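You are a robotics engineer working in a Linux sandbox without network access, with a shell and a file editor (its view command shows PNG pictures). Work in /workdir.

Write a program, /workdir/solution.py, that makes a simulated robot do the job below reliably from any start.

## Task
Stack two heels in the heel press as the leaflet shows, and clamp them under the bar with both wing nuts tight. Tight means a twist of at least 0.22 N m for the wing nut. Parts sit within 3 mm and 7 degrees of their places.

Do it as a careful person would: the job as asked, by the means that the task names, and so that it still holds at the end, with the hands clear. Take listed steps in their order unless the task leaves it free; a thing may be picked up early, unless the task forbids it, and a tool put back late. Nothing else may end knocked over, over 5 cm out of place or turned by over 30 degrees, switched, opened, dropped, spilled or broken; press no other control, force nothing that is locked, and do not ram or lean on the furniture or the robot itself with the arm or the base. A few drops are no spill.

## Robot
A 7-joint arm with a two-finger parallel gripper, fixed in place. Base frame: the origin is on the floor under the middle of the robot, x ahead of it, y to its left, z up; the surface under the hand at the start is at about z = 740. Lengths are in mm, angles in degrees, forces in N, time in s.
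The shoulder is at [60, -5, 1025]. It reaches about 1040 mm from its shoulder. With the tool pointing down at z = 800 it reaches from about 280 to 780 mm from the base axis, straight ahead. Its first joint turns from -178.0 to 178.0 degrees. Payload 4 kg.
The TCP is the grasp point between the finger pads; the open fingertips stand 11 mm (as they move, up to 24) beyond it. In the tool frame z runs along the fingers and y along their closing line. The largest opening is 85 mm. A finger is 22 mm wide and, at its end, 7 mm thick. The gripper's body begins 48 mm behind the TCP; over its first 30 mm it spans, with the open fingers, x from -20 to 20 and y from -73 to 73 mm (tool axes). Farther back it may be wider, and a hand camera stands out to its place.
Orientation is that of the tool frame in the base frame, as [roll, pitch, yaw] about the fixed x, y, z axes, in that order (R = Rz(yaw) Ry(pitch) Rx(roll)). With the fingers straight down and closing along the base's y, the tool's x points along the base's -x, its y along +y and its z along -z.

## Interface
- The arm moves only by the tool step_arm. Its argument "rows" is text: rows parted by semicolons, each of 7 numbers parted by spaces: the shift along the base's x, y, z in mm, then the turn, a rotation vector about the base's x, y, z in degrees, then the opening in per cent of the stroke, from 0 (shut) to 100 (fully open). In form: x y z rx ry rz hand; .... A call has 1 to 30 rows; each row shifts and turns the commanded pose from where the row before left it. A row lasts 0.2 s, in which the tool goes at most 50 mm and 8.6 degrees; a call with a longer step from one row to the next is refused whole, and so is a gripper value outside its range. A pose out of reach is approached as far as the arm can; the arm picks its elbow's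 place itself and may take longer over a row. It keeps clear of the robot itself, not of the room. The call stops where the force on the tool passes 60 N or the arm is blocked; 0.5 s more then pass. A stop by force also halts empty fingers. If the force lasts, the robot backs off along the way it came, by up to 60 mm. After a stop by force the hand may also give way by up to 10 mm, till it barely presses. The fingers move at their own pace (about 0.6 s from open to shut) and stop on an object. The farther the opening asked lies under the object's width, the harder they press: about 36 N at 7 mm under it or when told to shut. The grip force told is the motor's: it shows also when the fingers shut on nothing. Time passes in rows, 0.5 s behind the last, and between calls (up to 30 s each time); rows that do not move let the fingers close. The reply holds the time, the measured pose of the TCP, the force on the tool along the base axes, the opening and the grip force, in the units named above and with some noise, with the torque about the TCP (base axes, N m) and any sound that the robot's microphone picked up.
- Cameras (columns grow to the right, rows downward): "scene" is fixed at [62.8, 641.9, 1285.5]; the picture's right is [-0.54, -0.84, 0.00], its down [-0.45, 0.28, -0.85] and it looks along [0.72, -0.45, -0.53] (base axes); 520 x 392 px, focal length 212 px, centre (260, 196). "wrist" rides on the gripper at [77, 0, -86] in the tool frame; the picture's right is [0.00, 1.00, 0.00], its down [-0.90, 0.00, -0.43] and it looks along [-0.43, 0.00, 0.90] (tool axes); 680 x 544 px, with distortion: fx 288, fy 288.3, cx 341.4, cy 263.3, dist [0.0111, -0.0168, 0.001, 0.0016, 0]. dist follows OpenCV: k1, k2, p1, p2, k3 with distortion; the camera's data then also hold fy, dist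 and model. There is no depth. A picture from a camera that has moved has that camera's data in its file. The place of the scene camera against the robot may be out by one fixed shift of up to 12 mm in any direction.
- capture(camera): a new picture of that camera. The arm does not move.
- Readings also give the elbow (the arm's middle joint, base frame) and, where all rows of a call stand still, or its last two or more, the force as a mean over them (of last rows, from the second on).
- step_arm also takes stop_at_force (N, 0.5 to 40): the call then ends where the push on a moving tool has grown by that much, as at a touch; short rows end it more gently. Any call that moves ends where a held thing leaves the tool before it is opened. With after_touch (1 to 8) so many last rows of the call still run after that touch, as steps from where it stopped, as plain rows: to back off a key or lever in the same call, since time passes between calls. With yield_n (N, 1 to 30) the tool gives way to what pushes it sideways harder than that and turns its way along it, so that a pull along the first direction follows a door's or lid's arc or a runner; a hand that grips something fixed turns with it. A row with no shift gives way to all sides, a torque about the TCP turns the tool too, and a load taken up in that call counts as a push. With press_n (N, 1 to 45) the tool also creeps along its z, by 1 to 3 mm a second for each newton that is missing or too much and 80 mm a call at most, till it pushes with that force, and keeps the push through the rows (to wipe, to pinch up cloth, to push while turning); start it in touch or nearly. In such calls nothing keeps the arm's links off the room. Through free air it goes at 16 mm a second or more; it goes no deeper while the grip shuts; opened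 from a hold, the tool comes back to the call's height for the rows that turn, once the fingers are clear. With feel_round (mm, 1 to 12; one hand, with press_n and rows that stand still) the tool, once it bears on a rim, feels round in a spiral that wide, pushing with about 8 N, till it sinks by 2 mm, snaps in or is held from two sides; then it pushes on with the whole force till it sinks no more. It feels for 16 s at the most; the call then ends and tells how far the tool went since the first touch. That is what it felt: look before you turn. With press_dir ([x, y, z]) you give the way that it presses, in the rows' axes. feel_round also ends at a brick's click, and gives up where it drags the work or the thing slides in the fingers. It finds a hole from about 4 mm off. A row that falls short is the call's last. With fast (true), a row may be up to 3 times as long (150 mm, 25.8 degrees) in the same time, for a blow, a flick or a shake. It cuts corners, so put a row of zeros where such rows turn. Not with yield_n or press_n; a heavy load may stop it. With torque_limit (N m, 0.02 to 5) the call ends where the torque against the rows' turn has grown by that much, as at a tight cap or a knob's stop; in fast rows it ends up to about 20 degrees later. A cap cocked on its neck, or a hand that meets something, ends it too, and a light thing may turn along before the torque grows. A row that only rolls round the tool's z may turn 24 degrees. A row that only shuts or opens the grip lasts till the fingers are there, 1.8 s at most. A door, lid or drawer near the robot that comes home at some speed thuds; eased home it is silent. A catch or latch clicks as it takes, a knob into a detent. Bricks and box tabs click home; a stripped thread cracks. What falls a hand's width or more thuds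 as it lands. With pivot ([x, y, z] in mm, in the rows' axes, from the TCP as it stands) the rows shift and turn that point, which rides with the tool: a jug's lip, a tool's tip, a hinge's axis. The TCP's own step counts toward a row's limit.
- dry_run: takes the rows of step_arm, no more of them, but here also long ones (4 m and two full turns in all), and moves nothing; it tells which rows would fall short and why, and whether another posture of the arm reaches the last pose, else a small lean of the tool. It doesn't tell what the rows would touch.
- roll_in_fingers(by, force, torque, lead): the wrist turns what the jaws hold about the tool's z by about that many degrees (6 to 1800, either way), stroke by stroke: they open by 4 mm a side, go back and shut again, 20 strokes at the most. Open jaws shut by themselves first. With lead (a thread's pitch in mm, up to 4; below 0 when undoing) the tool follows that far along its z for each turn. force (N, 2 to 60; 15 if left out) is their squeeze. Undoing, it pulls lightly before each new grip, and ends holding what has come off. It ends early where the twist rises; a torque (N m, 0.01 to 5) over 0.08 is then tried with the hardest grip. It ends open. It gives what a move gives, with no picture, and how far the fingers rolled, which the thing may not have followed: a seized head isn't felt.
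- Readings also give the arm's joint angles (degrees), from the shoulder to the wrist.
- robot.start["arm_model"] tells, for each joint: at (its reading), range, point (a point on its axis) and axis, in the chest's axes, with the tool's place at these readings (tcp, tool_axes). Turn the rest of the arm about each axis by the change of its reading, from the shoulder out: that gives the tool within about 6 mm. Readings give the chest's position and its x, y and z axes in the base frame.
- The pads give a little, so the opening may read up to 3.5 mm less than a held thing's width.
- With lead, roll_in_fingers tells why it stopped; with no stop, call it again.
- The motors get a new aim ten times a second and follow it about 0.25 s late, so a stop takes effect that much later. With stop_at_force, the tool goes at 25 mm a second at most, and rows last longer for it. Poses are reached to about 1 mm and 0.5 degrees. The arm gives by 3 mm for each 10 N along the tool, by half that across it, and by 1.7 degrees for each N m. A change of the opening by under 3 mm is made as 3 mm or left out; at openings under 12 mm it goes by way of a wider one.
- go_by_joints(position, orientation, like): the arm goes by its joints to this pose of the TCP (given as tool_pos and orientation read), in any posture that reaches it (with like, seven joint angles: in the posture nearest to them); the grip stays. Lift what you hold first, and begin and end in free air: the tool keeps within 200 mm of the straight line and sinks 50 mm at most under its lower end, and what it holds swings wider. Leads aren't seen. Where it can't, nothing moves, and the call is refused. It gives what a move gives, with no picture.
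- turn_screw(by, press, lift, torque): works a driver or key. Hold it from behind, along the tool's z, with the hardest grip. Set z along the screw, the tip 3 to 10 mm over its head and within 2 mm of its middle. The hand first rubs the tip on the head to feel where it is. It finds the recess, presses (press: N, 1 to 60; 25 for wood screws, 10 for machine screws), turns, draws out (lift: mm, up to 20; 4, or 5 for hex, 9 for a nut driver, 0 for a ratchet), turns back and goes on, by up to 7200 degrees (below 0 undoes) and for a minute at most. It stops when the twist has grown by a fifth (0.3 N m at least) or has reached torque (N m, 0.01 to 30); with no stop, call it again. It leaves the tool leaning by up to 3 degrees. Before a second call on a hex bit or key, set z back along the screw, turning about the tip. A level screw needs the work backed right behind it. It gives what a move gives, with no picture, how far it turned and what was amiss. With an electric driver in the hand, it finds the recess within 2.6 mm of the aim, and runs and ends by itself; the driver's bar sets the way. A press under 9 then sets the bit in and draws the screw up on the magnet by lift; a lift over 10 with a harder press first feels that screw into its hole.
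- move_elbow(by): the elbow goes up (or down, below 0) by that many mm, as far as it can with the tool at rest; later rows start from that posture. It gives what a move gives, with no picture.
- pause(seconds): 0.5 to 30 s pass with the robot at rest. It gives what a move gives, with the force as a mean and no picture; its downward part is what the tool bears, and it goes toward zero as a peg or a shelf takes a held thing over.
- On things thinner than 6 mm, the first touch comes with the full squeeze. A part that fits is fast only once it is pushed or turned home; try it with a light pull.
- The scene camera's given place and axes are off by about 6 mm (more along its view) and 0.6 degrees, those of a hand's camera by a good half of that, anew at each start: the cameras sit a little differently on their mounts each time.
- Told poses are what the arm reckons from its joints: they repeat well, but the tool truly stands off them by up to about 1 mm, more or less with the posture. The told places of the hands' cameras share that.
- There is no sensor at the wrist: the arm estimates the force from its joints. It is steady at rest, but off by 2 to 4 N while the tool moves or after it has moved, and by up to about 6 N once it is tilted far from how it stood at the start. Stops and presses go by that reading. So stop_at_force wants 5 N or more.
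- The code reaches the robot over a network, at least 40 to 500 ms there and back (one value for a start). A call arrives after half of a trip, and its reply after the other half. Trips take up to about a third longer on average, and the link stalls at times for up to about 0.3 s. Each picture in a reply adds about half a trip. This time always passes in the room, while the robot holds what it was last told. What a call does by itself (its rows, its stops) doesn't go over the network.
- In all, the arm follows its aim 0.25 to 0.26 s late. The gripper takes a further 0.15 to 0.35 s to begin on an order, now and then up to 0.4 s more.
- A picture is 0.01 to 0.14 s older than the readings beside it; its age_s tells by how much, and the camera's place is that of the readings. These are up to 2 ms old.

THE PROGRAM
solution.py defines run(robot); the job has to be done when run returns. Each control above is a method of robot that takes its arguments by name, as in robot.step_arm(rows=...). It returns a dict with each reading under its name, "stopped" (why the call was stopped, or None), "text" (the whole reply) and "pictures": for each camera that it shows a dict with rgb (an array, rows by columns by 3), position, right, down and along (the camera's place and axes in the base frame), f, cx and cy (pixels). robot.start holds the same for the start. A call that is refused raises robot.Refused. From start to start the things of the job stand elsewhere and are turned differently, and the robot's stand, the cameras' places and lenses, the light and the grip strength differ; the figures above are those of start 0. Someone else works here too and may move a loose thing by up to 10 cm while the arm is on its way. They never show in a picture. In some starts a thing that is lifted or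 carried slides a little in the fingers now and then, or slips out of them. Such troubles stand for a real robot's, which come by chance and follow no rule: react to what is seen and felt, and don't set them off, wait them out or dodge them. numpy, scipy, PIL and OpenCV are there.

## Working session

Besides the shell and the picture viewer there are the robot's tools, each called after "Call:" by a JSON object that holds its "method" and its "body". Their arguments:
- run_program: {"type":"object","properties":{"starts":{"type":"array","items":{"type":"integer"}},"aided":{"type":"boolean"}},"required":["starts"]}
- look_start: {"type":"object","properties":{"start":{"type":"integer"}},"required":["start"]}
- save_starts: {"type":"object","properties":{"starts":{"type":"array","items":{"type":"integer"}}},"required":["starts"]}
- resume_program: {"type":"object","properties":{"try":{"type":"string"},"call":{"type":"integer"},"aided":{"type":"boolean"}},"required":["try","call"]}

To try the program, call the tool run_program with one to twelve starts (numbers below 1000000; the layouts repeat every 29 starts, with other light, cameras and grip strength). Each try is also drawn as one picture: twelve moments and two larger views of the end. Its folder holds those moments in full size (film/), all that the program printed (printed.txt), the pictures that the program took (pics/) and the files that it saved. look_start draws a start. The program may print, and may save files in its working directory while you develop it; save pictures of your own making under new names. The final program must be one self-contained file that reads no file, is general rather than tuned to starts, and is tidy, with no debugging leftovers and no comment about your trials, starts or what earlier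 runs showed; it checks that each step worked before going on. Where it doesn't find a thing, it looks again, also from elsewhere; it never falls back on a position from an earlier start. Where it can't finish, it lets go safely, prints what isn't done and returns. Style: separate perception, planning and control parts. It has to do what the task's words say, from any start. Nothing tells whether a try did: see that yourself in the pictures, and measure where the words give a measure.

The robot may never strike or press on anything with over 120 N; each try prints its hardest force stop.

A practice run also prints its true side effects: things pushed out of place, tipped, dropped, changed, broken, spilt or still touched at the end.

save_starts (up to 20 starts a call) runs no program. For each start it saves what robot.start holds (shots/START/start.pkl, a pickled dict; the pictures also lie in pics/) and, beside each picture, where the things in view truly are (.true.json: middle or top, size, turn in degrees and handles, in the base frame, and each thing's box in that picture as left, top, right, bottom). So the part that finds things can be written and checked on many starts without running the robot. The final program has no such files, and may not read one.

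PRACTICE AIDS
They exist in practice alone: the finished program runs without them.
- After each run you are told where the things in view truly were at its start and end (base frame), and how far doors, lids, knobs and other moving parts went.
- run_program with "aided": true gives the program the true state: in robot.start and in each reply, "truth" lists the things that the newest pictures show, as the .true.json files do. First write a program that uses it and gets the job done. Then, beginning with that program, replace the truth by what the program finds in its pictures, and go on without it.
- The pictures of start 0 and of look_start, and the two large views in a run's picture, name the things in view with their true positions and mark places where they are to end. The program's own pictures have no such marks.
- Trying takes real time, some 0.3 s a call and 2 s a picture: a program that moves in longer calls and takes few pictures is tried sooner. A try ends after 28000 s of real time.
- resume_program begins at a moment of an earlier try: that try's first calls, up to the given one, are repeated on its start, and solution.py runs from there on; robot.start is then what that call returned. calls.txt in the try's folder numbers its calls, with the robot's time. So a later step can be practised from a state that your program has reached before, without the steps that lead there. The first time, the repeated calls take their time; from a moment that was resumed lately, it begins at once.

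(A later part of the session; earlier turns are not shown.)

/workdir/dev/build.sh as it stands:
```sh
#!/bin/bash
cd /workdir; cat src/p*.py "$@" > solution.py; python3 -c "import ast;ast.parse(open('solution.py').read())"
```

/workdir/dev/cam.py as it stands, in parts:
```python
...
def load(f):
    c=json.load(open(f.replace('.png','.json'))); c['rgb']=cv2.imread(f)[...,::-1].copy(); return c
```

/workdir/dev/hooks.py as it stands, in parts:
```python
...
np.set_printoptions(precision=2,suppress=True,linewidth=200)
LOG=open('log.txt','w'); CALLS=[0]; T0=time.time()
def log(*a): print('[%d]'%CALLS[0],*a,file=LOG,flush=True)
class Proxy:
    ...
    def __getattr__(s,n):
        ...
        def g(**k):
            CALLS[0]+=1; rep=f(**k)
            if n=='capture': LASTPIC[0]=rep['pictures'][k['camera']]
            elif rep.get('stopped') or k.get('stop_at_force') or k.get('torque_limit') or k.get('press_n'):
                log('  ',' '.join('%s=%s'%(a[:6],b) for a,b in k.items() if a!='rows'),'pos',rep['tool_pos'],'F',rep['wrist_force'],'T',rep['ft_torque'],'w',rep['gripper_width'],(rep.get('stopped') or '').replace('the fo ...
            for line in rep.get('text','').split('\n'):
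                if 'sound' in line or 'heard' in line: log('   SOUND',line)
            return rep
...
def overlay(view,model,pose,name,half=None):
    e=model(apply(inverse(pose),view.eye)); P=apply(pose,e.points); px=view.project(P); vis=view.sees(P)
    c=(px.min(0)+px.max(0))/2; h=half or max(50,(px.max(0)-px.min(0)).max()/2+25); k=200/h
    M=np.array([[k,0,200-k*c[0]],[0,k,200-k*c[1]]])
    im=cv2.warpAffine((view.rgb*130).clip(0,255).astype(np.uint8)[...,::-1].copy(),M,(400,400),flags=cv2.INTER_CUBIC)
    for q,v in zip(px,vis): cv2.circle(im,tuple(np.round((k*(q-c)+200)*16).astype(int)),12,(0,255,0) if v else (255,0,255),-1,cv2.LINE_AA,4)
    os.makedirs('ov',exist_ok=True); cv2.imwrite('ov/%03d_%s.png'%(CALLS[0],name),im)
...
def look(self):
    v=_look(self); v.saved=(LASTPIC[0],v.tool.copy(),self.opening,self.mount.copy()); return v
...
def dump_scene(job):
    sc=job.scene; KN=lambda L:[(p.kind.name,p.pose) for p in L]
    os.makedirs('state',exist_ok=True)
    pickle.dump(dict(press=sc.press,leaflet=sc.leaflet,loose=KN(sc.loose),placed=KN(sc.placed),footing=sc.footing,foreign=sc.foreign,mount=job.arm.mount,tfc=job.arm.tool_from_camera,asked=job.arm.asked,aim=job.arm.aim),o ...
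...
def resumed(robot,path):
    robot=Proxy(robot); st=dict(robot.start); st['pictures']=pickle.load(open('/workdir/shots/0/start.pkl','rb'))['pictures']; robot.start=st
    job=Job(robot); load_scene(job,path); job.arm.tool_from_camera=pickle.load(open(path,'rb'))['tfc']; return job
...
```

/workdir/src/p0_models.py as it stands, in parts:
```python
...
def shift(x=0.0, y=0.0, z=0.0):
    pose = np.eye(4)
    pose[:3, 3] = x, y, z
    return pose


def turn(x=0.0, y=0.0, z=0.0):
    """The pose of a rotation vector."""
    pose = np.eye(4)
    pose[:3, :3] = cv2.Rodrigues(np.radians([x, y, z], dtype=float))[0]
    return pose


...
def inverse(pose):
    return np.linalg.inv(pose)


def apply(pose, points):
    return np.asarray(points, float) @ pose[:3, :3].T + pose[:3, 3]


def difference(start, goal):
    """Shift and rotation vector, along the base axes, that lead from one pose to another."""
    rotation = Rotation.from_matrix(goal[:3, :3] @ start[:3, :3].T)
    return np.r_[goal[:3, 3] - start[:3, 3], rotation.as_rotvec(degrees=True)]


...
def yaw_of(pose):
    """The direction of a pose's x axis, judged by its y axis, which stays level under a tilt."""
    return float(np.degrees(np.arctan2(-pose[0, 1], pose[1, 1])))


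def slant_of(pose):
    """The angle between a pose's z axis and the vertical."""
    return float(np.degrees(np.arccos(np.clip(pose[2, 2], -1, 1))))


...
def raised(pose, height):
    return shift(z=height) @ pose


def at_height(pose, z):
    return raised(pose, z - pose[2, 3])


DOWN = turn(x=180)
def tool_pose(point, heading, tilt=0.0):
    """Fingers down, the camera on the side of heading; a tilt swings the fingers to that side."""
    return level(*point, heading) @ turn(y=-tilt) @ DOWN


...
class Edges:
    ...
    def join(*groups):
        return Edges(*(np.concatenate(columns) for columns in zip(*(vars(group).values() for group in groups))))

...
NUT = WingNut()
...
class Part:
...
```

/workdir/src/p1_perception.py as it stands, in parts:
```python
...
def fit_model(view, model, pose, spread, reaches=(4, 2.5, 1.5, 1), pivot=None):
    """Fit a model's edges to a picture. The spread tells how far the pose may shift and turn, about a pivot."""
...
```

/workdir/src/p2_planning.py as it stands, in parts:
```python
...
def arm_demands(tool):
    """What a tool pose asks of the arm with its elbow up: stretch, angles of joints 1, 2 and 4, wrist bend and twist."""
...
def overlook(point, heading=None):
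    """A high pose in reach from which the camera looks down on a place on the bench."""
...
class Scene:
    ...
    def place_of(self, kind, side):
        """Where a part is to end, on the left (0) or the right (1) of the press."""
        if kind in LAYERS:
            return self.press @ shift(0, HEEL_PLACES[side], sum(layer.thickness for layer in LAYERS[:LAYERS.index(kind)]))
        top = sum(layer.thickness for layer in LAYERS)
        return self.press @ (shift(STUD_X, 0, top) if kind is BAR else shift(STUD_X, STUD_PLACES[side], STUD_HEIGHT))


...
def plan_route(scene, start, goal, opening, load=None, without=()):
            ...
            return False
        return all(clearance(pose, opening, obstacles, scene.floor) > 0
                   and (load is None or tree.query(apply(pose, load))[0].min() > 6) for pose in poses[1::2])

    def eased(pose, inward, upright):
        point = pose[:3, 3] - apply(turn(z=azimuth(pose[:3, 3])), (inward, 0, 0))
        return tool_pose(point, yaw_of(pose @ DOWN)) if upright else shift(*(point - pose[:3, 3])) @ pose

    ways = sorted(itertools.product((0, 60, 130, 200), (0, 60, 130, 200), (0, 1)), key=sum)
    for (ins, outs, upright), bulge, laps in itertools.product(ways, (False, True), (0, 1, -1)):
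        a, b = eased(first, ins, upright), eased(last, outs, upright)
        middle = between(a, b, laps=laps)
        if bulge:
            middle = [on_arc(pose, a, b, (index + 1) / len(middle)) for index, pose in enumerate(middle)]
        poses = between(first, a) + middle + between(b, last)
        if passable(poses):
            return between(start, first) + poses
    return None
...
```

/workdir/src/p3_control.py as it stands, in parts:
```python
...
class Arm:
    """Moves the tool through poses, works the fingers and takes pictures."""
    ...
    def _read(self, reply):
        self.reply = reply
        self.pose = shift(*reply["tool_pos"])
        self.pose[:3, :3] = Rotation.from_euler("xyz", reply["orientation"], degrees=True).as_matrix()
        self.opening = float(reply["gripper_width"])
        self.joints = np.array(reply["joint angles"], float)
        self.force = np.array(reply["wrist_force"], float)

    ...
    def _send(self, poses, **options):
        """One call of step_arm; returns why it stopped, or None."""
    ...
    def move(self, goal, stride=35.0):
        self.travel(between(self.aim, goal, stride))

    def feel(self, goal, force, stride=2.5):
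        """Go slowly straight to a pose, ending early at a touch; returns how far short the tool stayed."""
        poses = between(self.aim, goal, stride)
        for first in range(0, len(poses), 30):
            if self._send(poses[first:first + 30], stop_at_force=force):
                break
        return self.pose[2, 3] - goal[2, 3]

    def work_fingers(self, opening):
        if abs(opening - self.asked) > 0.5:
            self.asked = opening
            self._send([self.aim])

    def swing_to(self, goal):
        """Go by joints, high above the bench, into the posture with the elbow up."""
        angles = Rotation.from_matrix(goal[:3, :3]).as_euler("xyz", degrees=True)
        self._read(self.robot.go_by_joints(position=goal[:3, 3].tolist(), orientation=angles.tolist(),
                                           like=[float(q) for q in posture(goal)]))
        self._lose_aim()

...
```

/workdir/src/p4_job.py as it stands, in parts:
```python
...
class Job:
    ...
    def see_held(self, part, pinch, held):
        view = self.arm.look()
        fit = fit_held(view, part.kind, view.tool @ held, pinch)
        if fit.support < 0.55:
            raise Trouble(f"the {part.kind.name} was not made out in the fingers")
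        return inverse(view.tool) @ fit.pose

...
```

View /tmp/m.png

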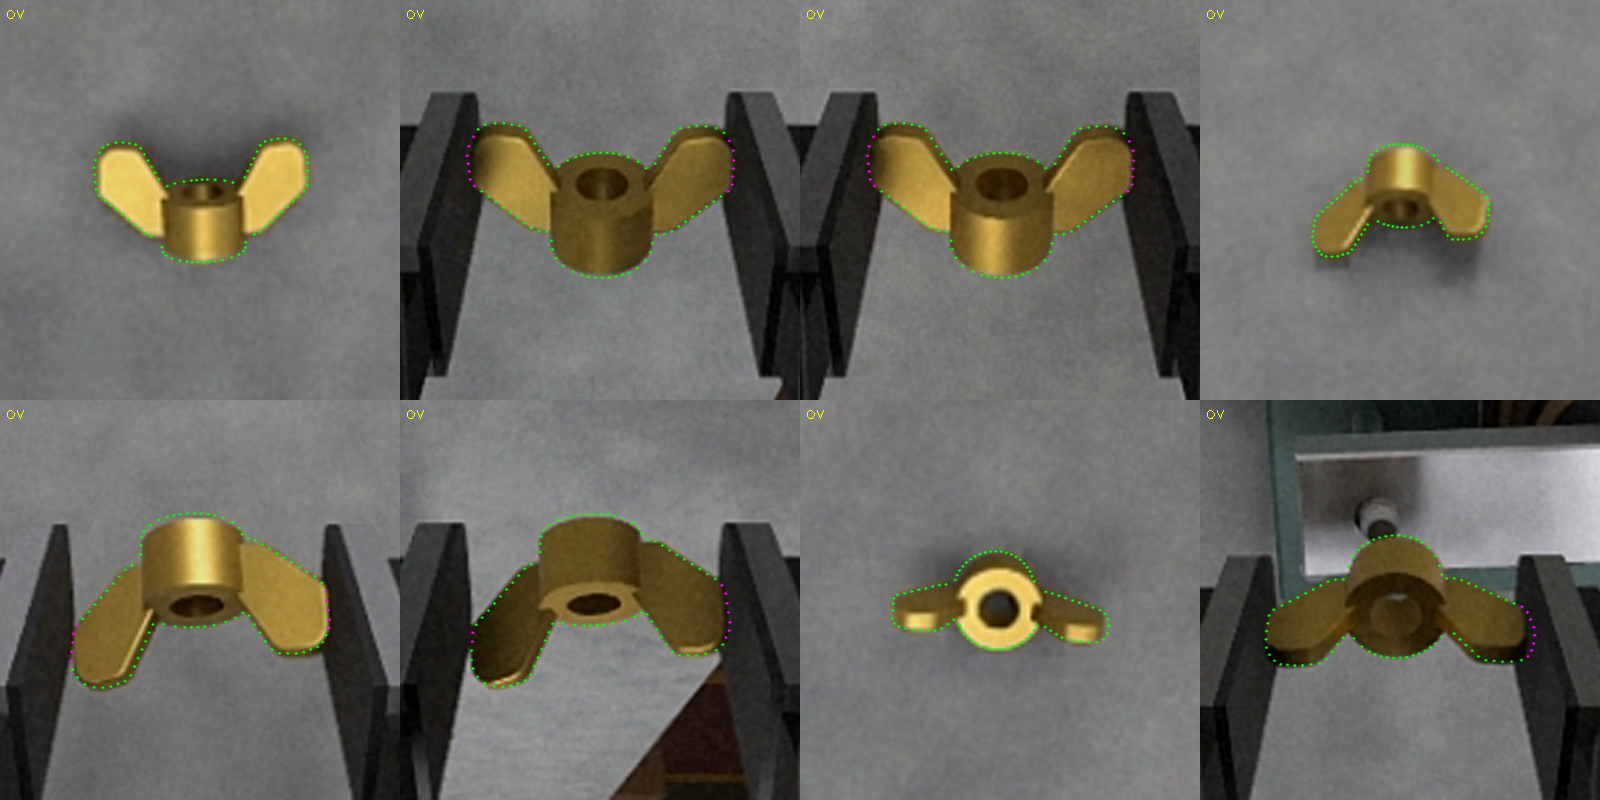

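```bash
cd /workdir
cat > dev/exp_nut.py <<'E'

def run(robot):
    job=resumed(robot,'/workdir/runs/009_start0/state/258.pkl'); arm,sc=job.arm,job.scene
    held=pickle.load(open('/workdir/runs/009_start0/state/258_held.pkl','rb'))
    place=sc.place_of(NUT,0); stud=place[:3,3]
    def st(t): print(t,'nut',(arm.pose@held)[:3,3]-stud,'F',arm.force,'T',arm.reply['ft_torque'],'w',arm.opening,(arm.reply['stopped'] or '')[:100],[l for l in arm.reply['text'].split('\n') if 'sound' in l])
    def about(a,dz=0): return shift(*stud)@shift(z=dz)@turn(z=a)@shift(*-stud)
    place=min((place@turn(z=y) for y in range(0,360,5)),key=lambda p:abs(arm_demands(p@inverse(held))[5]-90))
    tool=place@inverse(held)
    arm.move(at_height(tool,sc.travel_z)); arm.move(raised(tool,5)); st('above')
    arm.feel(raised(tool,-8),6,0.7); st('touch')
    arm._send([arm.aim]*3); st('rest')
    arm._send([raised(arm.aim,-1.5)]*3); st('preload')
    for k in range(4):
        arm._send([about(-7.5*i,-1.25*7.5*i/360)@arm.aim for i in range(1,7)],torque_limit=0.35); st('turn%d'%k)
    arm._send([raised(arm.aim,1.5)]*3); st('unload')
    arm._send([raised(arm.aim,2.5)]*3); st('pull')
    arm._send([raised(arm.aim,-2.5)]*3); st('back')
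    print(arm.reply['text'])
    v=arm.look(); overlay(v,NUT.edges,v.tool@held,'on')
E
dev/build.sh dev/hooks.py dev/exp_nut.py
```

```text
(no output)
```

Call:
{"method": "resume_program", "body": {"try": "009_start0", "call": 258}}

```text
start 0: the program crashed; ended at 517 s after 1 calls; force stops 0; side effects: hl nut1 is still touched; picture: runs/010_start0/film.png
truly, at the start (base frame, mm): largest heel lift middle [755.0, 289.0, 744.0], turned -75.0 degrees; large heel lift middle [475.0, -363.0, 744.0], turned 86.0 degrees; medium heel lift middle [691.0, 431.0, 744.0], turned 84.0 degrees; small heel lift middle [613.0, -195.0, 744.0], turned 178.0 degrees; rubber heel tip middle [509.0, 300.0, 744.0], turned 147.0 degrees; largest heel lift middle [680.0, -324.0, 744.0], turned -94.0 degrees; large heel lift middle [729.0, 49.0, 744.0], turned -38.0 degrees; medium heel lift middle [429.0, 87.0, 744.0], turned 110.0 degrees; small heel lift middle [730.0, 194.0, 744.0], turned -107.0 degrees; rubber heel tip middle [438.0, -269.0, 744.0], turned -138.0 degrees; press bar middle [519.0, -21.0, 746.0], turned -91.0 degrees; wing nut middle [564.0, 197.0, 748.0], turned -27.0 degrees; wing nut middle [512.0, -236.0, 748.0], turned 14.0 degrees
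truly, at the end (base frame, mm): largest heel lift middle [637.0, -46.0, 760.0], turned -90.0 degrees; large heel lift middle [634.0, -46.0, 769.0], turned -90.0 degrees; medium heel lift middle [633.0, 46.0, 778.0], turned -90.0 degrees; small heel lift middle [631.0, 46.0, 787.0], turned -90.0 degrees; rubber heel tip middle [630.0, 47.0, 796.0], turned -89.0 degrees; largest heel lift middle [636.0, 46.0, 760.0], turned -90.0 degrees; large heel lift middle [634.0, 46.0, 769.0], turned -90.0 degrees; medium heel lift middle [633.0, -46.0, 778.0], turned -90.0 degrees; press bar middle [630.0, 1.0, 806.0], turned -90.0 degrees; wing nut middle [564.0, 197.0, 748.0], turned -27.0 degrees; wing nut middle [630.0, 107.0, 847.0], turned -35.0 degrees; heel leaflet middle [917.0, -10.0, 873.0], turned -90.0 degrees
Traceback (most recent call last):
  File "solution.py", line 1319, in run
    arm.move(at_height(tool,sc.travel_z)); arm.move(raised(tool,5)); st('above')
    ~~~~~~~~^^^^^^^^^^^^^^^^^^^^^^^^^^^^^
  File "solution.py", line 1027, in move
    self.travel(between(self.aim, goal, stride))
    ~~~~~~~~~~~^^^^^^^^^^^^^^^^^^^^^^^^^^^^^^^^^
  File "solution.py", line 1021, in travel
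    raise Trouble(f"the arm did not get through ({stopped or 'it fell short'})")
<run_path>.Trouble: the arm did not get through (it fell short)
```

```bash
cd /workdir/runs/010_start0; cat calls.txt | tail -3 | cut -c1-900; tail -4 ../009_start0/calls.txt | cut -c1-400; python3 - <<'E'
import pickle
d=pickle.load(open('/workdir/runs/009_start0/state/258.pkl','rb')); print(d['aim'], d['asked'])
E
wc -l solution.py
```

```text
257 513.7 s step_arm
258 513.8 s capture
259 516.5 s step_arm
255 507.9 s step_arm
256 510.0 s step_arm
257 513.7 s step_arm
258 513.8 s capture
[[ 9.99935505e-01 -9.74811069e-04  1.13153159e-02  6.29125299e+02]
 [-4.42451558e-05 -9.96636443e-01 -8.19499816e-02  1.08654490e+02]
 [ 1.13571420e-02  8.19441955e-02 -9.96572207e-01  8.64189494e+02]
 [ 0.00000000e+00  0.00000000e+00  0.00000000e+00  1.00000000e+00]] 33.0
1329 solution.py
```

```bash
cd /workdir; python3 - <<'E'
p='dev/exp_nut.py'; s=open(p).read()
s=s.replace("    arm.move(at_height(tool,sc.travel_z)); arm.move","""    print(difference(arm.aim,arm.pose),difference(arm.aim,tool),arm.joints)
    try: arm.move(at_height(tool,sc.travel_z))
    except Trouble: print(difference(at_height(tool,sc.travel_z),arm.pose),arm.reply['text']); arm.move(at_height(tool,sc.travel_z))
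    arm.move""")
open(p,'w').write(s)
E
dev/build.sh dev/hooks.py dev/exp_nut.py
```

```text
(no output)
```

Call:
{"method": "resume_program", "body": {"try": "009_start0", "call": 258}}

```text
start 0: the program crashed; ended at 517 s after 2 calls; force stops 0; side effects: hl nut1 is still touched; picture: runs/011_start0/film.png
truly, at the start (base frame, mm): largest heel lift middle [755.0, 289.0, 744.0], turned -75.0 degrees; large heel lift middle [475.0, -363.0, 744.0], turned 86.0 degrees; medium heel lift middle [691.0, 431.0, 744.0], turned 84.0 degrees; small heel lift middle [613.0, -195.0, 744.0], turned 178.0 degrees; rubber heel tip middle [509.0, 300.0, 744.0], turned 147.0 degrees; largest heel lift middle [680.0, -324.0, 744.0], turned -94.0 degrees; large heel lift middle [729.0, 49.0, 744.0], turned -38.0 degrees; medium heel lift middle [429.0, 87.0, 744.0], turned 110.0 degrees; small heel lift middle [730.0, 194.0, 744.0], turned -107.0 degrees; rubber heel tip middle [438.0, -269.0, 744.0], turned -138.0 degrees; press bar middle [519.0, -21.0, 746.0], turned -91.0 degrees; wing nut middle [564.0, 197.0, 748.0], turned -27.0 degrees; wing nut middle [512.0, -236.0, 748.0], turned 14.0 degrees
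truly, at the end (base frame, mm): largest heel lift middle [637.0, -46.0, 760.0], turned -90.0 degrees; large heel lift middle [634.0, -46.0, 769.0], turned -90.0 degrees; medium heel lift middle [633.0, 46.0, 778.0], turned -90.0 degrees; small heel lift middle [631.0, 46.0, 787.0], turned -90.0 degrees; rubber heel tip middle [630.0, 47.0, 796.0], turned -89.0 degrees; largest heel lift middle [636.0, 46.0, 760.0], turned -90.0 degrees; large heel lift middle [634.0, 46.0, 769.0], turned -90.0 degrees; medium heel lift middle [633.0, -46.0, 778.0], turned -90.0 degrees; press bar middle [630.0, 1.0, 806.0], turned -90.0 degrees; wing nut middle [564.0, 197.0, 748.0], turned -27.0 degrees; wing nut middle [630.0, 108.0, 847.0], turned -35.0 degrees; heel leaflet middle [917.0, -10.0, 873.0], turned -90.0 degrees
[ 0.07  0.25  0.11  0.1  -0.15  0.  ] [ -1.47  -1.75 -15.12   0.11   0.57 102.13] [ -13.7   62.4  -66.2   70.4 -120.6  -82.4  131.9]
[  0.85   1.39   0.42   0.13  -0.29 -48.92] clock: 516.5
tool_pos: [628.5, 108.3, 864.6]
orientation: [175.5, -0.6, 53.2]
wrist_force: [2.1, -0.6, -0.1]
ft_torque: [0.41, 0.36, 0.13]
gripper_width: 41.6
gripper_force: 35.3
joint angles: [-18.0, 81.5, -101.9, 75.6, -90.8, -103.3, 175.1]
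elbow: [451.1, -140.9, 1092.9]
out of reach, approached as far as the arm can: row 8 (row 8: joint 7 at its end (1 is at the shoulder); short by 0.0 mm and 5.0 degrees)
joints allow a turn about the tool's z of: [350.0, 0.0]
chest position: [-0.1, -0.0, 1024.8]
chest axes: [[1.0, 0.0, 0.0], [0.0, 1.0, 0.0], [0.0, 0.0, 1.0]]
Traceback (most recent call last):
  File "solution.py", line 1320, in run
    try: arm.move(at_height(tool,sc.travel_z))
         ~~~~~~~~^^^^^^^^^^^^^^^^^^^^^^^^^^^^^
  File "solution.py", line 1027, in move
    self.travel(between(self.aim, goal, stride))
    ~~~~~~~~~~~^^^^^^^^^^^^^^^^^^^^^^^^^^^^^^^^^
  File "solution.py", line 1021, in travel
    raise Trouble(f"the arm did not get through ({stopped or 'it fell short'})")
<run_path>.Trouble: the arm did not get through (it fell short)

During handling of the above exception, another exception occurred:

Traceback (most recent call last):
  File "solution.py", line 1321, in run
    except Trouble: print(difference(at_height(tool,sc.travel_z),arm.pose),arm.reply['text']); arm.move(at_height(tool,sc.travel_z))
                                                                                               ~~~~~~~~^^^^^^^^^^^^^^^^^^^^^^^^^^^^^
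  File "solution.py", line 1027, in move
    self.travel(between(self.aim, goal, stride))
    ~~~~~~~~~~~^^^^^^^^^^^^^^^^^^^^^^^^^^^^^^^^^
  File "solution.py", line 1021, in travel
    raise Trouble(f"the arm did not get through ({stopped or 'it fell short'})")
<run_path>.Trouble: the arm did not get through (it fell short)
```

```bash
cd /workdir; python3 - <<'E'
p='dev/hooks.py'; s=open(p).read()
s=s.replace("            if n=='capture':","            if n!='capture': print(CALLS[0],n,rep['tool_pos'],rep['orientation'],rep['joint angles'],rep['elbow'],file=JL,flush=True)\n            if n=='capture':")
s=s.replace("LOG=open(","JL=open('joints.txt','w'); LOG=open(")
open(p,'w').write(s)
E
cat > dev/exp_post.py <<'E'

def run(robot):
    arm=Arm(Proxy(robot))
    def wr(tool):
        _,q1,q2,q4,b,tw=arm_demands(tool)
        rest=(turn(y=-q2-q4)@turn(z=-q1)@tool@turn(z=180))[:3,:3]
        return np.round([b,-np.degrees(np.arctan2(rest[1,2],rest[0,2]))])
    for r,h in ((520,0),(520,20),(520,40),(520,60),(520,80),(650,0),(650,25),(650,50),(650,75),(420,45),(420,80)):
        arm.move(at_height(arm.aim,1110)); arm.swing_to(overlook((560,0,740)))
        p=(60+r,0,900); out=[]
        try:
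            arm.move(tool_pose((580,0,900),0))
            for pose in (tool_pose(p,h),tool_pose(p,h,60),tool_pose(p,h),tool_pose((560,0,900),75,-30),tool_pose((560,0,900),0)):
                arm.move(pose); out.append('%s%s'%(arm.joints[[2,4,5,6]].round().astype(int),round(arm.reply['elbow'][2])))
        except Trouble as e: out.append('X')
        print(r,h,wr(tool_pose(p,h,60)),'minbend',min(wr(tool_pose(p,h,t))[0] for t in range(0,61,5)),' '.join(out))
E
dev/build.sh dev/hooks.py dev/exp_post.py
```

```text
(no output)
```

Call:
{"method": "run_program", "body": {"starts": [0]}}

```text
start 0: the program ran to its end; ended at 240 s after 88 calls; force stops 0; side effects: none; picture: runs/012_start0/film.png
truly, at the start (base frame, mm): largest heel lift middle [755.0, 289.0, 744.0], turned -75.0 degrees; large heel lift middle [475.0, -363.0, 744.0], turned 86.0 degrees; medium heel lift middle [691.0, 431.0, 744.0], turned 84.0 degrees; small heel lift middle [613.0, -195.0, 744.0], turned 178.0 degrees; rubber heel tip middle [509.0, 300.0, 744.0], turned 147.0 degrees; largest heel lift middle [680.0, -324.0, 744.0], turned -94.0 degrees; large heel lift middle [729.0, 49.0, 744.0], turned -38.0 degrees; medium heel lift middle [429.0, 87.0, 744.0], turned 110.0 degrees; small heel lift middle [730.0, 194.0, 744.0], turned -107.0 degrees; rubber heel tip middle [438.0, -269.0, 744.0], turned -138.0 degrees; press bar middle [519.0, -21.0, 746.0], turned -91.0 degrees; wing nut middle [564.0, 197.0, 748.0], turned -27.0 degrees; wing nut middle [512.0, -236.0, 748.0], turned 14.0 degrees
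truly, at the end (base frame, mm): largest heel lift middle [755.0, 289.0, 744.0], turned -75.0 degrees; large heel lift middle [475.0, -363.0, 744.0], turned 86.0 degrees; medium heel lift middle [691.0, 431.0, 744.0], turned 84.0 degrees; small heel lift middle [613.0, -195.0, 744.0], turned 178.0 degrees; rubber heel tip middle [509.0, 300.0, 744.0], turned 147.0 degrees; largest heel lift middle [680.0, -324.0, 744.0], turned -94.0 degrees; large heel lift middle [729.0, 49.0, 744.0], turned -38.0 degrees; medium heel lift middle [429.0, 87.0, 744.0], turned 110.0 degrees; small heel lift middle [730.0, 194.0, 744.0], turned -107.0 degrees; rubber heel tip middle [438.0, -269.0, 744.0], turned -138.0 degrees; press bar middle [519.0, -21.0, 746.0], turned -91.0 degrees; wing nut middle [564.0, 197.0, 748.0], turned -27.0 degrees; wing nut middle [512.0, -236.0, 748.0], turned 14.0 degrees; heel leaflet middle [917.0, -10.0, 873.0], turned -90.0 degrees
520 0 [ 58. 180.] minbend 0.0 [ 1  0 60  0]1366 [ -1   0 -58   1]1369 [ 1 -1 60  1]1366 [-7 31 79 47]1327 [ 1 -1 58  1]1375
520 20 [  55. -138.] minbend 17.0 [-4  3 60 18]1365 [-56   4 -38  48]1286 [-1  1 60 20]1365 [-4 28 78 48]1328 [ 4 -3 58  2]1375
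520 40 [  55. -100.] minbend 34.0 [-10   6  61  35]1363 [-69 -14  -3  91]1204 [-7  5 61 36]1365 [-4 29 78 48]1329 [ 3 -2 58  2]1376
520 60 [ 65. -73.] minbend 48.0 [-15  10  61  52]1362 [-58 -23  32 109]1227 [-14  10  60  53]1363 [-6 30 78 47]1328 [ 2 -1 58  1]1375
520 80 [ 80. -56.] minbend 59.0 [-19  14  61  69]1360 [-48 -19  60 113]1221 [-19  13  61  70]1360 [-6 30 78 47]1328 [ 2 -1 58  1]1375
650 0 [ 39. 180.] minbend 2.0 [ 2 -2 79  1]1271 [ -2  -1 -39   2]1348 [ 2 -2 78  1]1272 [-4 28 78 48]1329 [ 4 -3 58  2]1375
650 25 [  42. -123.] minbend 24.0 [-4  3 79 23]1271 [-58  -1 -16  58]1239 [-2  1 79 25]1270 [-2 27 78 49]1329 [ 6 -4 58  4]1375
650 50 [ 57. -81.] minbend 48.0 [-10   8  79  46]1269 [-58 -19  25  95]1202 [-9  8 79 46]1269 [-4 29 78 48]1329 [ 4 -3 58  2]1376
650 75 [ 81. -60.] minbend 71.0 [-16  14  80  69]1264 [-47 -18  65 103]1172 [-16  13  79  69]1266 [-5 29 78 48]1329 [ 3 -2 59  2]1375
420 45 [ 60. -90.] minbend 34.0 [-12   6  51  39]1406 [-71 -23   2 107]1208 [-13   7  51  39]1406 [-8 31 79 46]1328 [ 0  0 58  0]1375
420 80 [ 76. -54.] minbend 50.0 [-22  12  52  68]1402 [-48 -23  55 123]1263 [-21  12  52  69]1403 [-7 31 79 46]1327 [ 0  0 58  0]1376
```

```bash
cd /workdir
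python3 - <<'E'
p='/workdir/src/p2_planning.py'; s=open(p).read()
s=s.replace('''    ways = sorted(itertools.product((0, 60, 130, 200), (0, 60, 130, 200), (0, 1)), key=sum)
''','''    # Turning while tilted would flip the wrist, so the hand straightens up for the way.
    tilted = min(slant_of(first), slant_of(last)) < 163 and np.linalg.norm(difference(first, last)[3:]) > 20
    ways = sorted(itertools.product((0, 60, 130, 200), (0, 60, 130, 200), (1,) if tilted else (0, 1)), key=sum)
''')
open(p,'w').write(s)
p='dev/exp_nut.py'; s=open(p).read()
a=s.index("    print(difference(arm.aim,arm.pose)"); b=s.index("    arm.move(raised(tool,5))")
s=s[:a]+"""    arm.move(at_height(arm.aim,1000)); arm.move(shift(-100)@at_height(arm.aim,1100)); arm.swing_to(tool_pose((520,0,1100),0)); arm.move(tool_pose((520,0,900),0)); arm.move(at_height(tool,sc.travel_z)); print(arm.joints)
    held=job.see_held(Part(NUT,np.eye(4)),NUT.pinches[0],held); print('held',difference(DOWN,held))
    place=min((place@turn(z=y) for y in range(0,360,5)),key=lambda p:abs(arm_demands(p@inverse(held))[5]-90))
    tool=place@inverse(held); arm.move(at_height(tool,sc.travel_z))
"""+s[b:]
s=s.replace("st('above')","st('above'); dump_scene(job); pickle.dump(held,open('state/%d_held.pkl'%CALLS[0],'wb')); print(CALLS)")
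open(p,'w').write(s)
E
dev/build.sh dev/hooks.py dev/exp_nut.py
```

```text
(no output)
```

Call:
{"method": "resume_program", "body": {"try": "009_start0", "call": 258}}

```text
start 0: the program crashed; ended at 518 s after 3 calls; force stops 0; side effects: hl nut1 is still touched; picture: runs/013_start0/film.png
truly, at the start (base frame, mm): largest heel lift middle [755.0, 289.0, 744.0], turned -75.0 degrees; large heel lift middle [475.0, -363.0, 744.0], turned 86.0 degrees; medium heel lift middle [691.0, 431.0, 744.0], turned 84.0 degrees; small heel lift middle [613.0, -195.0, 744.0], turned 178.0 degrees; rubber heel tip middle [509.0, 300.0, 744.0], turned 147.0 degrees; largest heel lift middle [680.0, -324.0, 744.0], turned -94.0 degrees; large heel lift middle [729.0, 49.0, 744.0], turned -38.0 degrees; medium heel lift middle [429.0, 87.0, 744.0], turned 110.0 degrees; small heel lift middle [730.0, 194.0, 744.0], turned -107.0 degrees; rubber heel tip middle [438.0, -269.0, 744.0], turned -138.0 degrees; press bar middle [519.0, -21.0, 746.0], turned -91.0 degrees; wing nut middle [564.0, 197.0, 748.0], turned -27.0 degrees; wing nut middle [512.0, -236.0, 748.0], turned 14.0 degrees
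truly, at the end (base frame, mm): largest heel lift middle [637.0, -46.0, 760.0], turned -90.0 degrees; large heel lift middle [634.0, -46.0, 769.0], turned -90.0 degrees; medium heel lift middle [633.0, 46.0, 778.0], turned -90.0 degrees; small heel lift middle [631.0, 46.0, 787.0], turned -90.0 degrees; rubber heel tip middle [630.0, 47.0, 796.0], turned -89.0 degrees; largest heel lift middle [636.0, 46.0, 760.0], turned -90.0 degrees; large heel lift middle [634.0, 46.0, 769.0], turned -90.0 degrees; medium heel lift middle [633.0, -46.0, 778.0], turned -90.0 degrees; small heel lift middle [630.0, -46.0, 787.0], turned -90.0 degrees; rubber heel tip middle [629.0, -46.0, 796.0], turned -89.0 degrees; press bar middle [630.0, 1.0, 806.0], turned -90.0 degrees; wing nut middle [564.0, 197.0, 748.0], turned -27.0 degrees; wing nut middle [529.0, 108.0, 1083.0], turned -89.0 degrees
Traceback (most recent call last):
  File "solution.py", line 1322, in run
    arm.move(at_height(arm.aim,1000)); arm.move(shift(-100)@at_height(arm.aim,1100)); arm.swing_to(tool_pose((520,0,1100),0)); arm.move(tool_pose((520,0,900),0)); arm.move(at_height(tool,sc.travel_z)); print(arm.joints)
                                                                                      ~~~~~~~~~~~~^^^^^^^^^^^^^^^^^^^^^^^^^^^
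  File "solution.py", line 1047, in swing_to
    self._read(self.robot.go_by_joints(position=goal[:3, 3].tolist(), orientation=angles.tolist(),
               ~~~~~~~~~~~~~~~~~~~~~~~^^^^^^^^^^^^^^^^^^^^^^^^^^^^^^^^^^^^^^^^^^^^^^^^^^^^^^^^^^^^
  File "solution.py", line 1248, in g
    CALLS[0]+=1; rep=f(**k)
                     ~^^^^^
Refused: it found no way there; nothing moved
```

```bash
cd /workdir; python3 - <<'E'
p='dev/exp_nut.py'; s=open(p).read()
s=s.replace("arm.move(at_height(arm.aim,1000)); arm.move(shift(-100)@at_height(arm.aim,1100)); arm.swing_to(tool_pose((520,0,1100),0)); arm.move(tool_pose((520,0,900),0));","arm.move(at_height(arm.aim,950)); arm.move(tool_pose((640,0,950),0,70)); print(arm.joints); arm.move(tool_pose((640,0,950),0)); print(arm.joints);")
open(p,'w').write(s)
E
dev/build.sh dev/hooks.py dev/exp_nut.py
```

```text
(no output)
```

Call:
{"method": "resume_program", "body": {"try": "009_start0", "call": 258}}

```text
start 0: the program crashed; ended at 525 s after 4 calls; force stops 0; side effects: hl nut1 is still touched; picture: runs/014_start0/film.png
truly, at the start (base frame, mm): largest heel lift middle [755.0, 289.0, 744.0], turned -75.0 degrees; large heel lift middle [475.0, -363.0, 744.0], turned 86.0 degrees; medium heel lift middle [691.0, 431.0, 744.0], turned 84.0 degrees; small heel lift middle [613.0, -195.0, 744.0], turned 178.0 degrees; rubber heel tip middle [509.0, 300.0, 744.0], turned 147.0 degrees; largest heel lift middle [680.0, -324.0, 744.0], turned -94.0 degrees; large heel lift middle [729.0, 49.0, 744.0], turned -38.0 degrees; medium heel lift middle [429.0, 87.0, 744.0], turned 110.0 degrees; small heel lift middle [730.0, 194.0, 744.0], turned -107.0 degrees; rubber heel tip middle [438.0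, -269.0, 744.0], turned -138.0 degrees; press bar middle [519.0, -21.0, 746.0], turned -91.0 degrees; wing nut middle [564.0, 197.0, 748.0], turned -27.0 degrees; wing nut middle [512.0, -236.0, 748.0], turned 14.0 degrees
truly, at the end (base frame, mm): largest heel lift middle [637.0, -46.0, 760.0], turned -90.0 degrees; large heel lift middle [634.0, -46.0, 769.0], turned -90.0 degrees; medium heel lift middle [633.0, 46.0, 778.0], turned -90.0 degrees; small heel lift middle [631.0, 46.0, 787.0], turned -90.0 degrees; rubber heel tip middle [630.0, 47.0, 796.0], turned -89.0 degrees; largest heel lift middle [636.0, 46.0, 760.0], turned -90.0 degrees; large heel lift middle [634.0, 46.0, 769.0], turned -90.0 degrees; medium heel lift middle [633.0, -46.0, 778.0], turned -90.0 degrees; small heel lift middle [630.0, -46.0, 787.0], turned -90.0 degrees; rubber heel tip middle [629.0, -46.0, 796.0], turned -89.0 degrees; press bar middle [630.0, 1.0, 806.0], turned -90.0 degrees; wing nut middle [564.0, 197.0, 748.0], turned -27.0 degrees; wing nut middle [635.0, 46.0, 895.0], turned -44.0 degrees; heel leaflet middle [917.0, -10.0, 873.0], turned -90.0 degrees
[-40.9  56.3 -61.5 134.9 -18.8 -71.   50.8]
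[ -24.8   54.5  -63.2   62.7 -133.4  -86.6  152. ]
Traceback (most recent call last):
  File "solution.py", line 1322, in run
    arm.move(at_height(arm.aim,950)); arm.move(tool_pose((640,0,950),0,70)); print(arm.joints); arm.move(tool_pose((640,0,950),0)); print(arm.joints); arm.move(at_height(tool,sc.travel_z)); print(arm.joints)
                                                                                                                                                       ~~~~~~~~^^^^^^^^^^^^^^^^^^^^^^^^^^^^^
  File "solution.py", line 1029, in move
    self.travel(between(self.aim, goal, stride))
    ~~~~~~~~~~~^^^^^^^^^^^^^^^^^^^^^^^^^^^^^^^^^
  File "solution.py", line 1023, in travel
    raise Trouble(f"the arm did not get through ({stopped or 'it fell short'})")
<run_path>.Trouble: the arm did not get through (it fell short)
```

```bash
cd /workdir; python3 - <<'E'
p='dev/exp_nut.py'; s=open(p).read()
s=s.replace("arm.move(tool_pose((640,0,950),0,70)); print(arm.joints);","arm.move(tool_pose((660,0,930),0,55)); print(arm.joints); arm._read(arm.robot.move_elbow(by=400)); print(arm.joints,arm.reply['text'][-300:]);")
open(p,'w').write(s)
E
dev/build.sh dev/hooks.py dev/exp_nut.py
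```

```text
(no output)
```

Call:
{"method": "resume_program", "body": {"try": "009_start0", "call": 258}}

```text
start 0: the program ran to its end; ended at 548 s after 19 calls; force stops 0; side effects: hl nut1 is still touched; picture: runs/015_start0/film.png
truly, at the start (base frame, mm): largest heel lift middle [755.0, 289.0, 744.0], turned -75.0 degrees; large heel lift middle [475.0, -363.0, 744.0], turned 86.0 degrees; medium heel lift middle [691.0, 431.0, 744.0], turned 84.0 degrees; small heel lift middle [613.0, -195.0, 744.0], turned 178.0 degrees; rubber heel tip middle [509.0, 300.0, 744.0], turned 147.0 degrees; largest heel lift middle [680.0, -324.0, 744.0], turned -94.0 degrees; large heel lift middle [729.0, 49.0, 744.0], turned -38.0 degrees; medium heel lift middle [429.0, 87.0, 744.0], turned 110.0 degrees; small heel lift middle [730.0, 194.0, 744.0], turned -107.0 degrees; rubber heel tip middle [438.0, -269.0, 744.0], turned -138.0 degrees; press bar middle [519.0, -21.0, 746.0], turned -91.0 degrees; wing nut middle [564.0, 197.0, 748.0], turned -27.0 degrees; wing nut middle [512.0, -236.0, 748.0], turned 14.0 degrees
truly, at the end (base frame, mm): largest heel lift middle [637.0, -46.0, 760.0], turned -90.0 degrees; large heel lift middle [634.0, -46.0, 769.0], turned -90.0 degrees; medium heel lift middle [633.0, 46.0, 778.0], turned -90.0 degrees; small heel lift middle [631.0, 46.0, 787.0], turned -90.0 degrees; rubber heel tip middle [630.0, 47.0, 796.0], turned -89.0 degrees; largest heel lift middle [636.0, 46.0, 760.0], turned -90.0 degrees; large heel lift middle [634.0, 46.0, 769.0], turned -90.0 degrees; medium heel lift middle [633.0, -46.0, 778.0], turned -90.0 degrees; small heel lift middle [630.0, -46.0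, 787.0], turned -90.0 degrees; rubber heel tip middle [629.0, -46.0, 796.0], turned -89.0 degrees; press bar middle [630.0, 1.0, 806.0], turned -90.0 degrees; wing nut middle [564.0, 197.0, 748.0], turned -27.0 degrees; wing nut middle [630.0, 108.0, 829.0], turned -166.0 degrees; heel leaflet middle [917.0, -10.0, 873.0], turned -90.0 degrees
[-43.3  52.3 -67.8 122.8 -44.9 -50.9  69.6]
[-16.7  32.  -22.5 123.6 -17.8 -30.6  23.5] 6, 0.25, 0.2]
gripper_width: 41.6
gripper_force: 35.0
joint angles: [-16.7, 32.0, -22.5, 123.6, -17.8, -30.6, 23.5]
elbow: [270.2, -69.1, 1383.1]
out of reach, approached as far as the arm can: row 1
chest position: [-0.1, -0.0, 1024.8]
chest axes: [[1.0, 0.0, 0.0], [0.0, 1.0, 0.0], [0.0, 0.0, 1.0]]
[ 5.7 41.2 12.  64.2 -8.1 75.3  5.5]
[  2.4  43.7 -14.3  77.7  11.4  55.7  83.7]
held [  -0.06   -0.04   30.44   -0.13    5.89 -177.76]
above nut [ 0.03 -0.42  6.04] F [ 0.6 -0.1  0.4] T [-0.05, 0.16, -0.06] w 41.6  []
[266]
touch nut [ 0.43 -0.32 -2.16] F [-0.3  0.2  0.8] T [-0.09, 0.05, 0.0] w 41.6 stopped in row 18: the force on the tool changed by as much as was asked; the commanded pose now lie []
rest nut [ 0.43 -0.22 -2.16] F [-0.3 -0.1  0.5] T [-0.06, 0.04, 0.0] w 41.6  []
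preload nut [ 0.37 -0.24 -2.16] F [-0.4  0.1  2.7] T [-0.06, 0.06, 0.01] w 41.6  []
turn0 nut [ 0.28 -0.36 -2.16] F [0.6 0.6 4.4] T [-0.06, 0.31, -0.05] w 41.6  []
turn1 nut [-0.13 -0.25 -2.06] F [ 0.4 -0.2  4.2] T [0.28, 0.11, -0.06] w 41.6  []
turn2 nut [-0.26  0.32 -2.17] F [-0.5 -0.7  5.3] T [0.21, -0.03, -0.04] w 41.6  []
turn3 nut [-0.22  0.42 -2.07] F [-1.5 -0.4  4.4] T [-0.1, -0.01, -0.03] w 41.6  []
unload nut [-0.22  0.4  -2.06] F [-0.1 -0.1  1.1] T [-0.11, 0.01, -0.03] w 41.6  []
pull nut [-0.22  0.5  -0.16] F [-0.2  0.5  0.4] T [-0.18, 0.0, -0.02] w 41.6  []
back nut [ 0.08  0.4  -2.26] F [0.2 0.5 1.1] T [-0.09, 0.02, -0.04] w 41.6  []
clock: 547.8
tool_pos: [631.5, 108.5, 847.3]
orientation: [176.4, 0.1, -77.8]
wrist_force: [0.2, 0.5, 1.1]
mean force: [0.09, 0.35, 1.07]
ft_torque: [-0.09, 0.02, -0.04]
gripper_width: 41.6
gripper_force: 35.5
joint angles: [25.4, 51.9, 31.4, 68.1, -25.4, 70.4, -72.0]
elbow: [362.8, 137.1, 1282.3]
joints allow a turn about the tool's z of: [120.0, -290.0]
chest position: [-0.1, -0.0, 1024.8]
chest axes: [[1.0, 0.0, 0.0], [0.0, 1.0, 0.0], [0.0, 0.0, 1.0]]
```

```bash
cd /workdir
cat > dev/exp_nut.py <<'E'

def run(robot):
    job=resumed(robot,'/workdir/runs/015_start0/state/266.pkl'); arm,sc=job.arm,job.scene
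    held=pickle.load(open('/workdir/runs/015_start0/state/266_held.pkl','rb'))
    place=sc.place_of(NUT,0); stud=place[:3,3]
    def st(t): print(t,'nut',(arm.pose@held)[:3,3]-stud,'F',arm.force,'T',arm.reply['ft_torque'][2],(arm.reply['stopped'] or '')[:70],[l for l in arm.reply['text'].split('\n') if 'sound' in l] or '')
    def about(a,dz=0): return shift(*stud)@shift(z=dz)@turn(z=a)@shift(*-stud)
    tip=apply(held,(0,0,15.5)); held=shift(tip[0],0,tip[2])@DOWN@turn(z=180)@shift(z=-15.5)
    v=arm.look(); f=fit_model(v,NUT.edges,v.tool@held,(2,.3,.3,.1,.1,2),pivot=v.tool@shift(0,0,tip[2])); overlay(v,NUT.edges,f.pose,'a'); held=inverse(v.tool)@f.pose; print(f.support,held[:3,3])
    place=min((place@turn(z=y) for y in range(0,360,5)),key=lambda p:abs(arm_demands(p@inverse(held))[5]-90))
    tool=place@inverse(held)
    arm.move(raised(tool,6)); st('above')
    arm.feel(raised(tool,-8),6,0.7); st('touch')
    arm._send([raised(arm.aim,-3.5)]*3); st('preload')
    for k in range(4):
        arm._send([about(-7.5*i,-1.25*7.5*i/360)@arm.aim for i in range(1,7)],torque_limit=0.35); st('turn%d'%k)
    arm._send([raised(arm.aim,3.5)]*3); st('unload')
    arm._send([raised(arm.aim,2.5)]*3); st('pull')
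    arm._send([raised(arm.aim,-2.5)]*3); st('back')
    v=arm.look(); overlay(v,NUT.edges,v.tool@held,'on')
E
dev/build.sh dev/hooks.py dev/exp_nut.py
```

```text
(no output)
```

Call:
{"method": "resume_program", "body": {"try": "015_start0", "call": 266}}

```text
start 0: the program ran to its end; ended at 548 s after 12 calls; force stops 0; side effects: hl nut1 is still touched; picture: runs/016_start0/film.png
truly, at the start (base frame, mm): largest heel lift middle [755.0, 289.0, 744.0], turned -75.0 degrees; large heel lift middle [475.0, -363.0, 744.0], turned 86.0 degrees; medium heel lift middle [691.0, 431.0, 744.0], turned 84.0 degrees; small heel lift middle [613.0, -195.0, 744.0], turned 178.0 degrees; rubber heel tip middle [509.0, 300.0, 744.0], turned 147.0 degrees; largest heel lift middle [680.0, -324.0, 744.0], turned -94.0 degrees; large heel lift middle [729.0, 49.0, 744.0], turned -38.0 degrees; medium heel lift middle [429.0, 87.0, 744.0], turned 110.0 degrees; small heel lift middle [730.0, 194.0, 744.0], turned -107.0 degrees; rubber heel tip middle [438.0, -269.0, 744.0], turned -138.0 degrees; press bar middle [519.0, -21.0, 746.0], turned -91.0 degrees; wing nut middle [564.0, 197.0, 748.0], turned -27.0 degrees; wing nut middle [512.0, -236.0, 748.0], turned 14.0 degrees
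truly, at the end (base frame, mm): largest heel lift middle [637.0, -46.0, 760.0], turned -90.0 degrees; large heel lift middle [634.0, -46.0, 769.0], turned -90.0 degrees; medium heel lift middle [633.0, 46.0, 778.0], turned -90.0 degrees; small heel lift middle [631.0, 46.0, 787.0], turned -90.0 degrees; rubber heel tip middle [630.0, 47.0, 796.0], turned -89.0 degrees; largest heel lift middle [636.0, 46.0, 760.0], turned -90.0 degrees; large heel lift middle [634.0, 46.0, 769.0], turned -90.0 degrees; medium heel lift middle [633.0, -46.0, 778.0], turned -90.0 degrees; small heel lift middle [630.0, -46.0, 787.0], turned -90.0 degrees; rubber heel tip middle [629.0, -46.0, 796.0], turned -89.0 degrees; press bar middle [630.0, 1.0, 806.0], turned -90.0 degrees; wing nut middle [564.0, 197.0, 748.0], turned -27.0 degrees; wing nut middle [630.0, 108.0, 828.0], turned -170.0 degrees; heel leaflet middle [917.0, -10.0, 873.0], turned -90.0 degrees
0.9358974358854372 [-0.27  0.19 30.7 ]
above nut [ 0.06 -0.26  6.72] F [ 1.1  0.  -0.6] T -0.03  
touch nut [ 0.26 -0.46 -3.28] F [ 1.2 -0.8  1.4] T 0.09 stopped in row 20: the force on the tool changed by as much as was ask 
preload nut [ 0.26 -0.46 -3.28] F [-0.4 -1.2  5.9] T 0.1  
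turn0 nut [-0.08 -0.55 -3.48] F [ 0.4 -1.   3.8] T 0.09  
turn1 nut [-0.36 -0.44 -3.68] F [-0.5  0.9  5.2] T 0.05  
turn2 nut [-0.37 -0.05 -3.78] F [ 0.1 -0.7  5.3] T 0.02  
turn3 nut [-0.05  0.48 -4.08] F [-1.1  0.   4.6] T 0.02  
unload nut [-0.05  0.48 -3.98] F [ 1.   0.1 -1.9] T 0.01  
pull nut [-0.05  0.48 -3.98] F [ 1.3  0.1 -7.9] T 0.0  
back nut [-0.05  0.48 -3.98] F [-0.5 -0.1 -4. ] T 0.0
```

```bash
cd /workdir
python3 - <<'E'
p='dev/exp_nut.py'; s=open(p).read()
a=s.index("    arm._send([raised(arm.aim,2.5)]*3); st('pull')")
s=s[:a]+'''    turned=180
    for k in range(12):
        arm.work_fingers(54)
        arm._send([about(7.5*i)@arm.aim for i in range(1,25)]+[about(180)@arm.aim]*2)
        arm.work_fingers(33); st('grip%d'%k); z=arm.pose[2,3]
        s=arm._send([about(-6*i,-1.25*6*i/360)@arm.aim for i in range(1,31)],torque_limit=0.12); st('stroke %.2f'%(arm.pose[2,3]-z))
        if s: break
    print(CALLS,yaw_of(arm.pose)); dump_scene(job)
    for k in range(10):
        arm._send([about(-1*i)@arm.aim for i in (1,2,3,4,4,4,4)]); print(round(yaw_of(arm.pose),1),round(yaw_of(arm.aim),1),arm.reply['ft_torque'],arm.force,arm.opening,[l for l in arm.reply['text'].split('\\n') if 'sound' in l] or '')
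        if abs(arm.reply['ft_torque'][2])>0.6: break
    arm.work_fingers(54); st('open'); arm.move(raised(arm.aim,40)); arm.look()
'''
open(p,'w').write(s)
E
dev/build.sh dev/hooks.py dev/exp_nut.py
```

```text
(no output)
```

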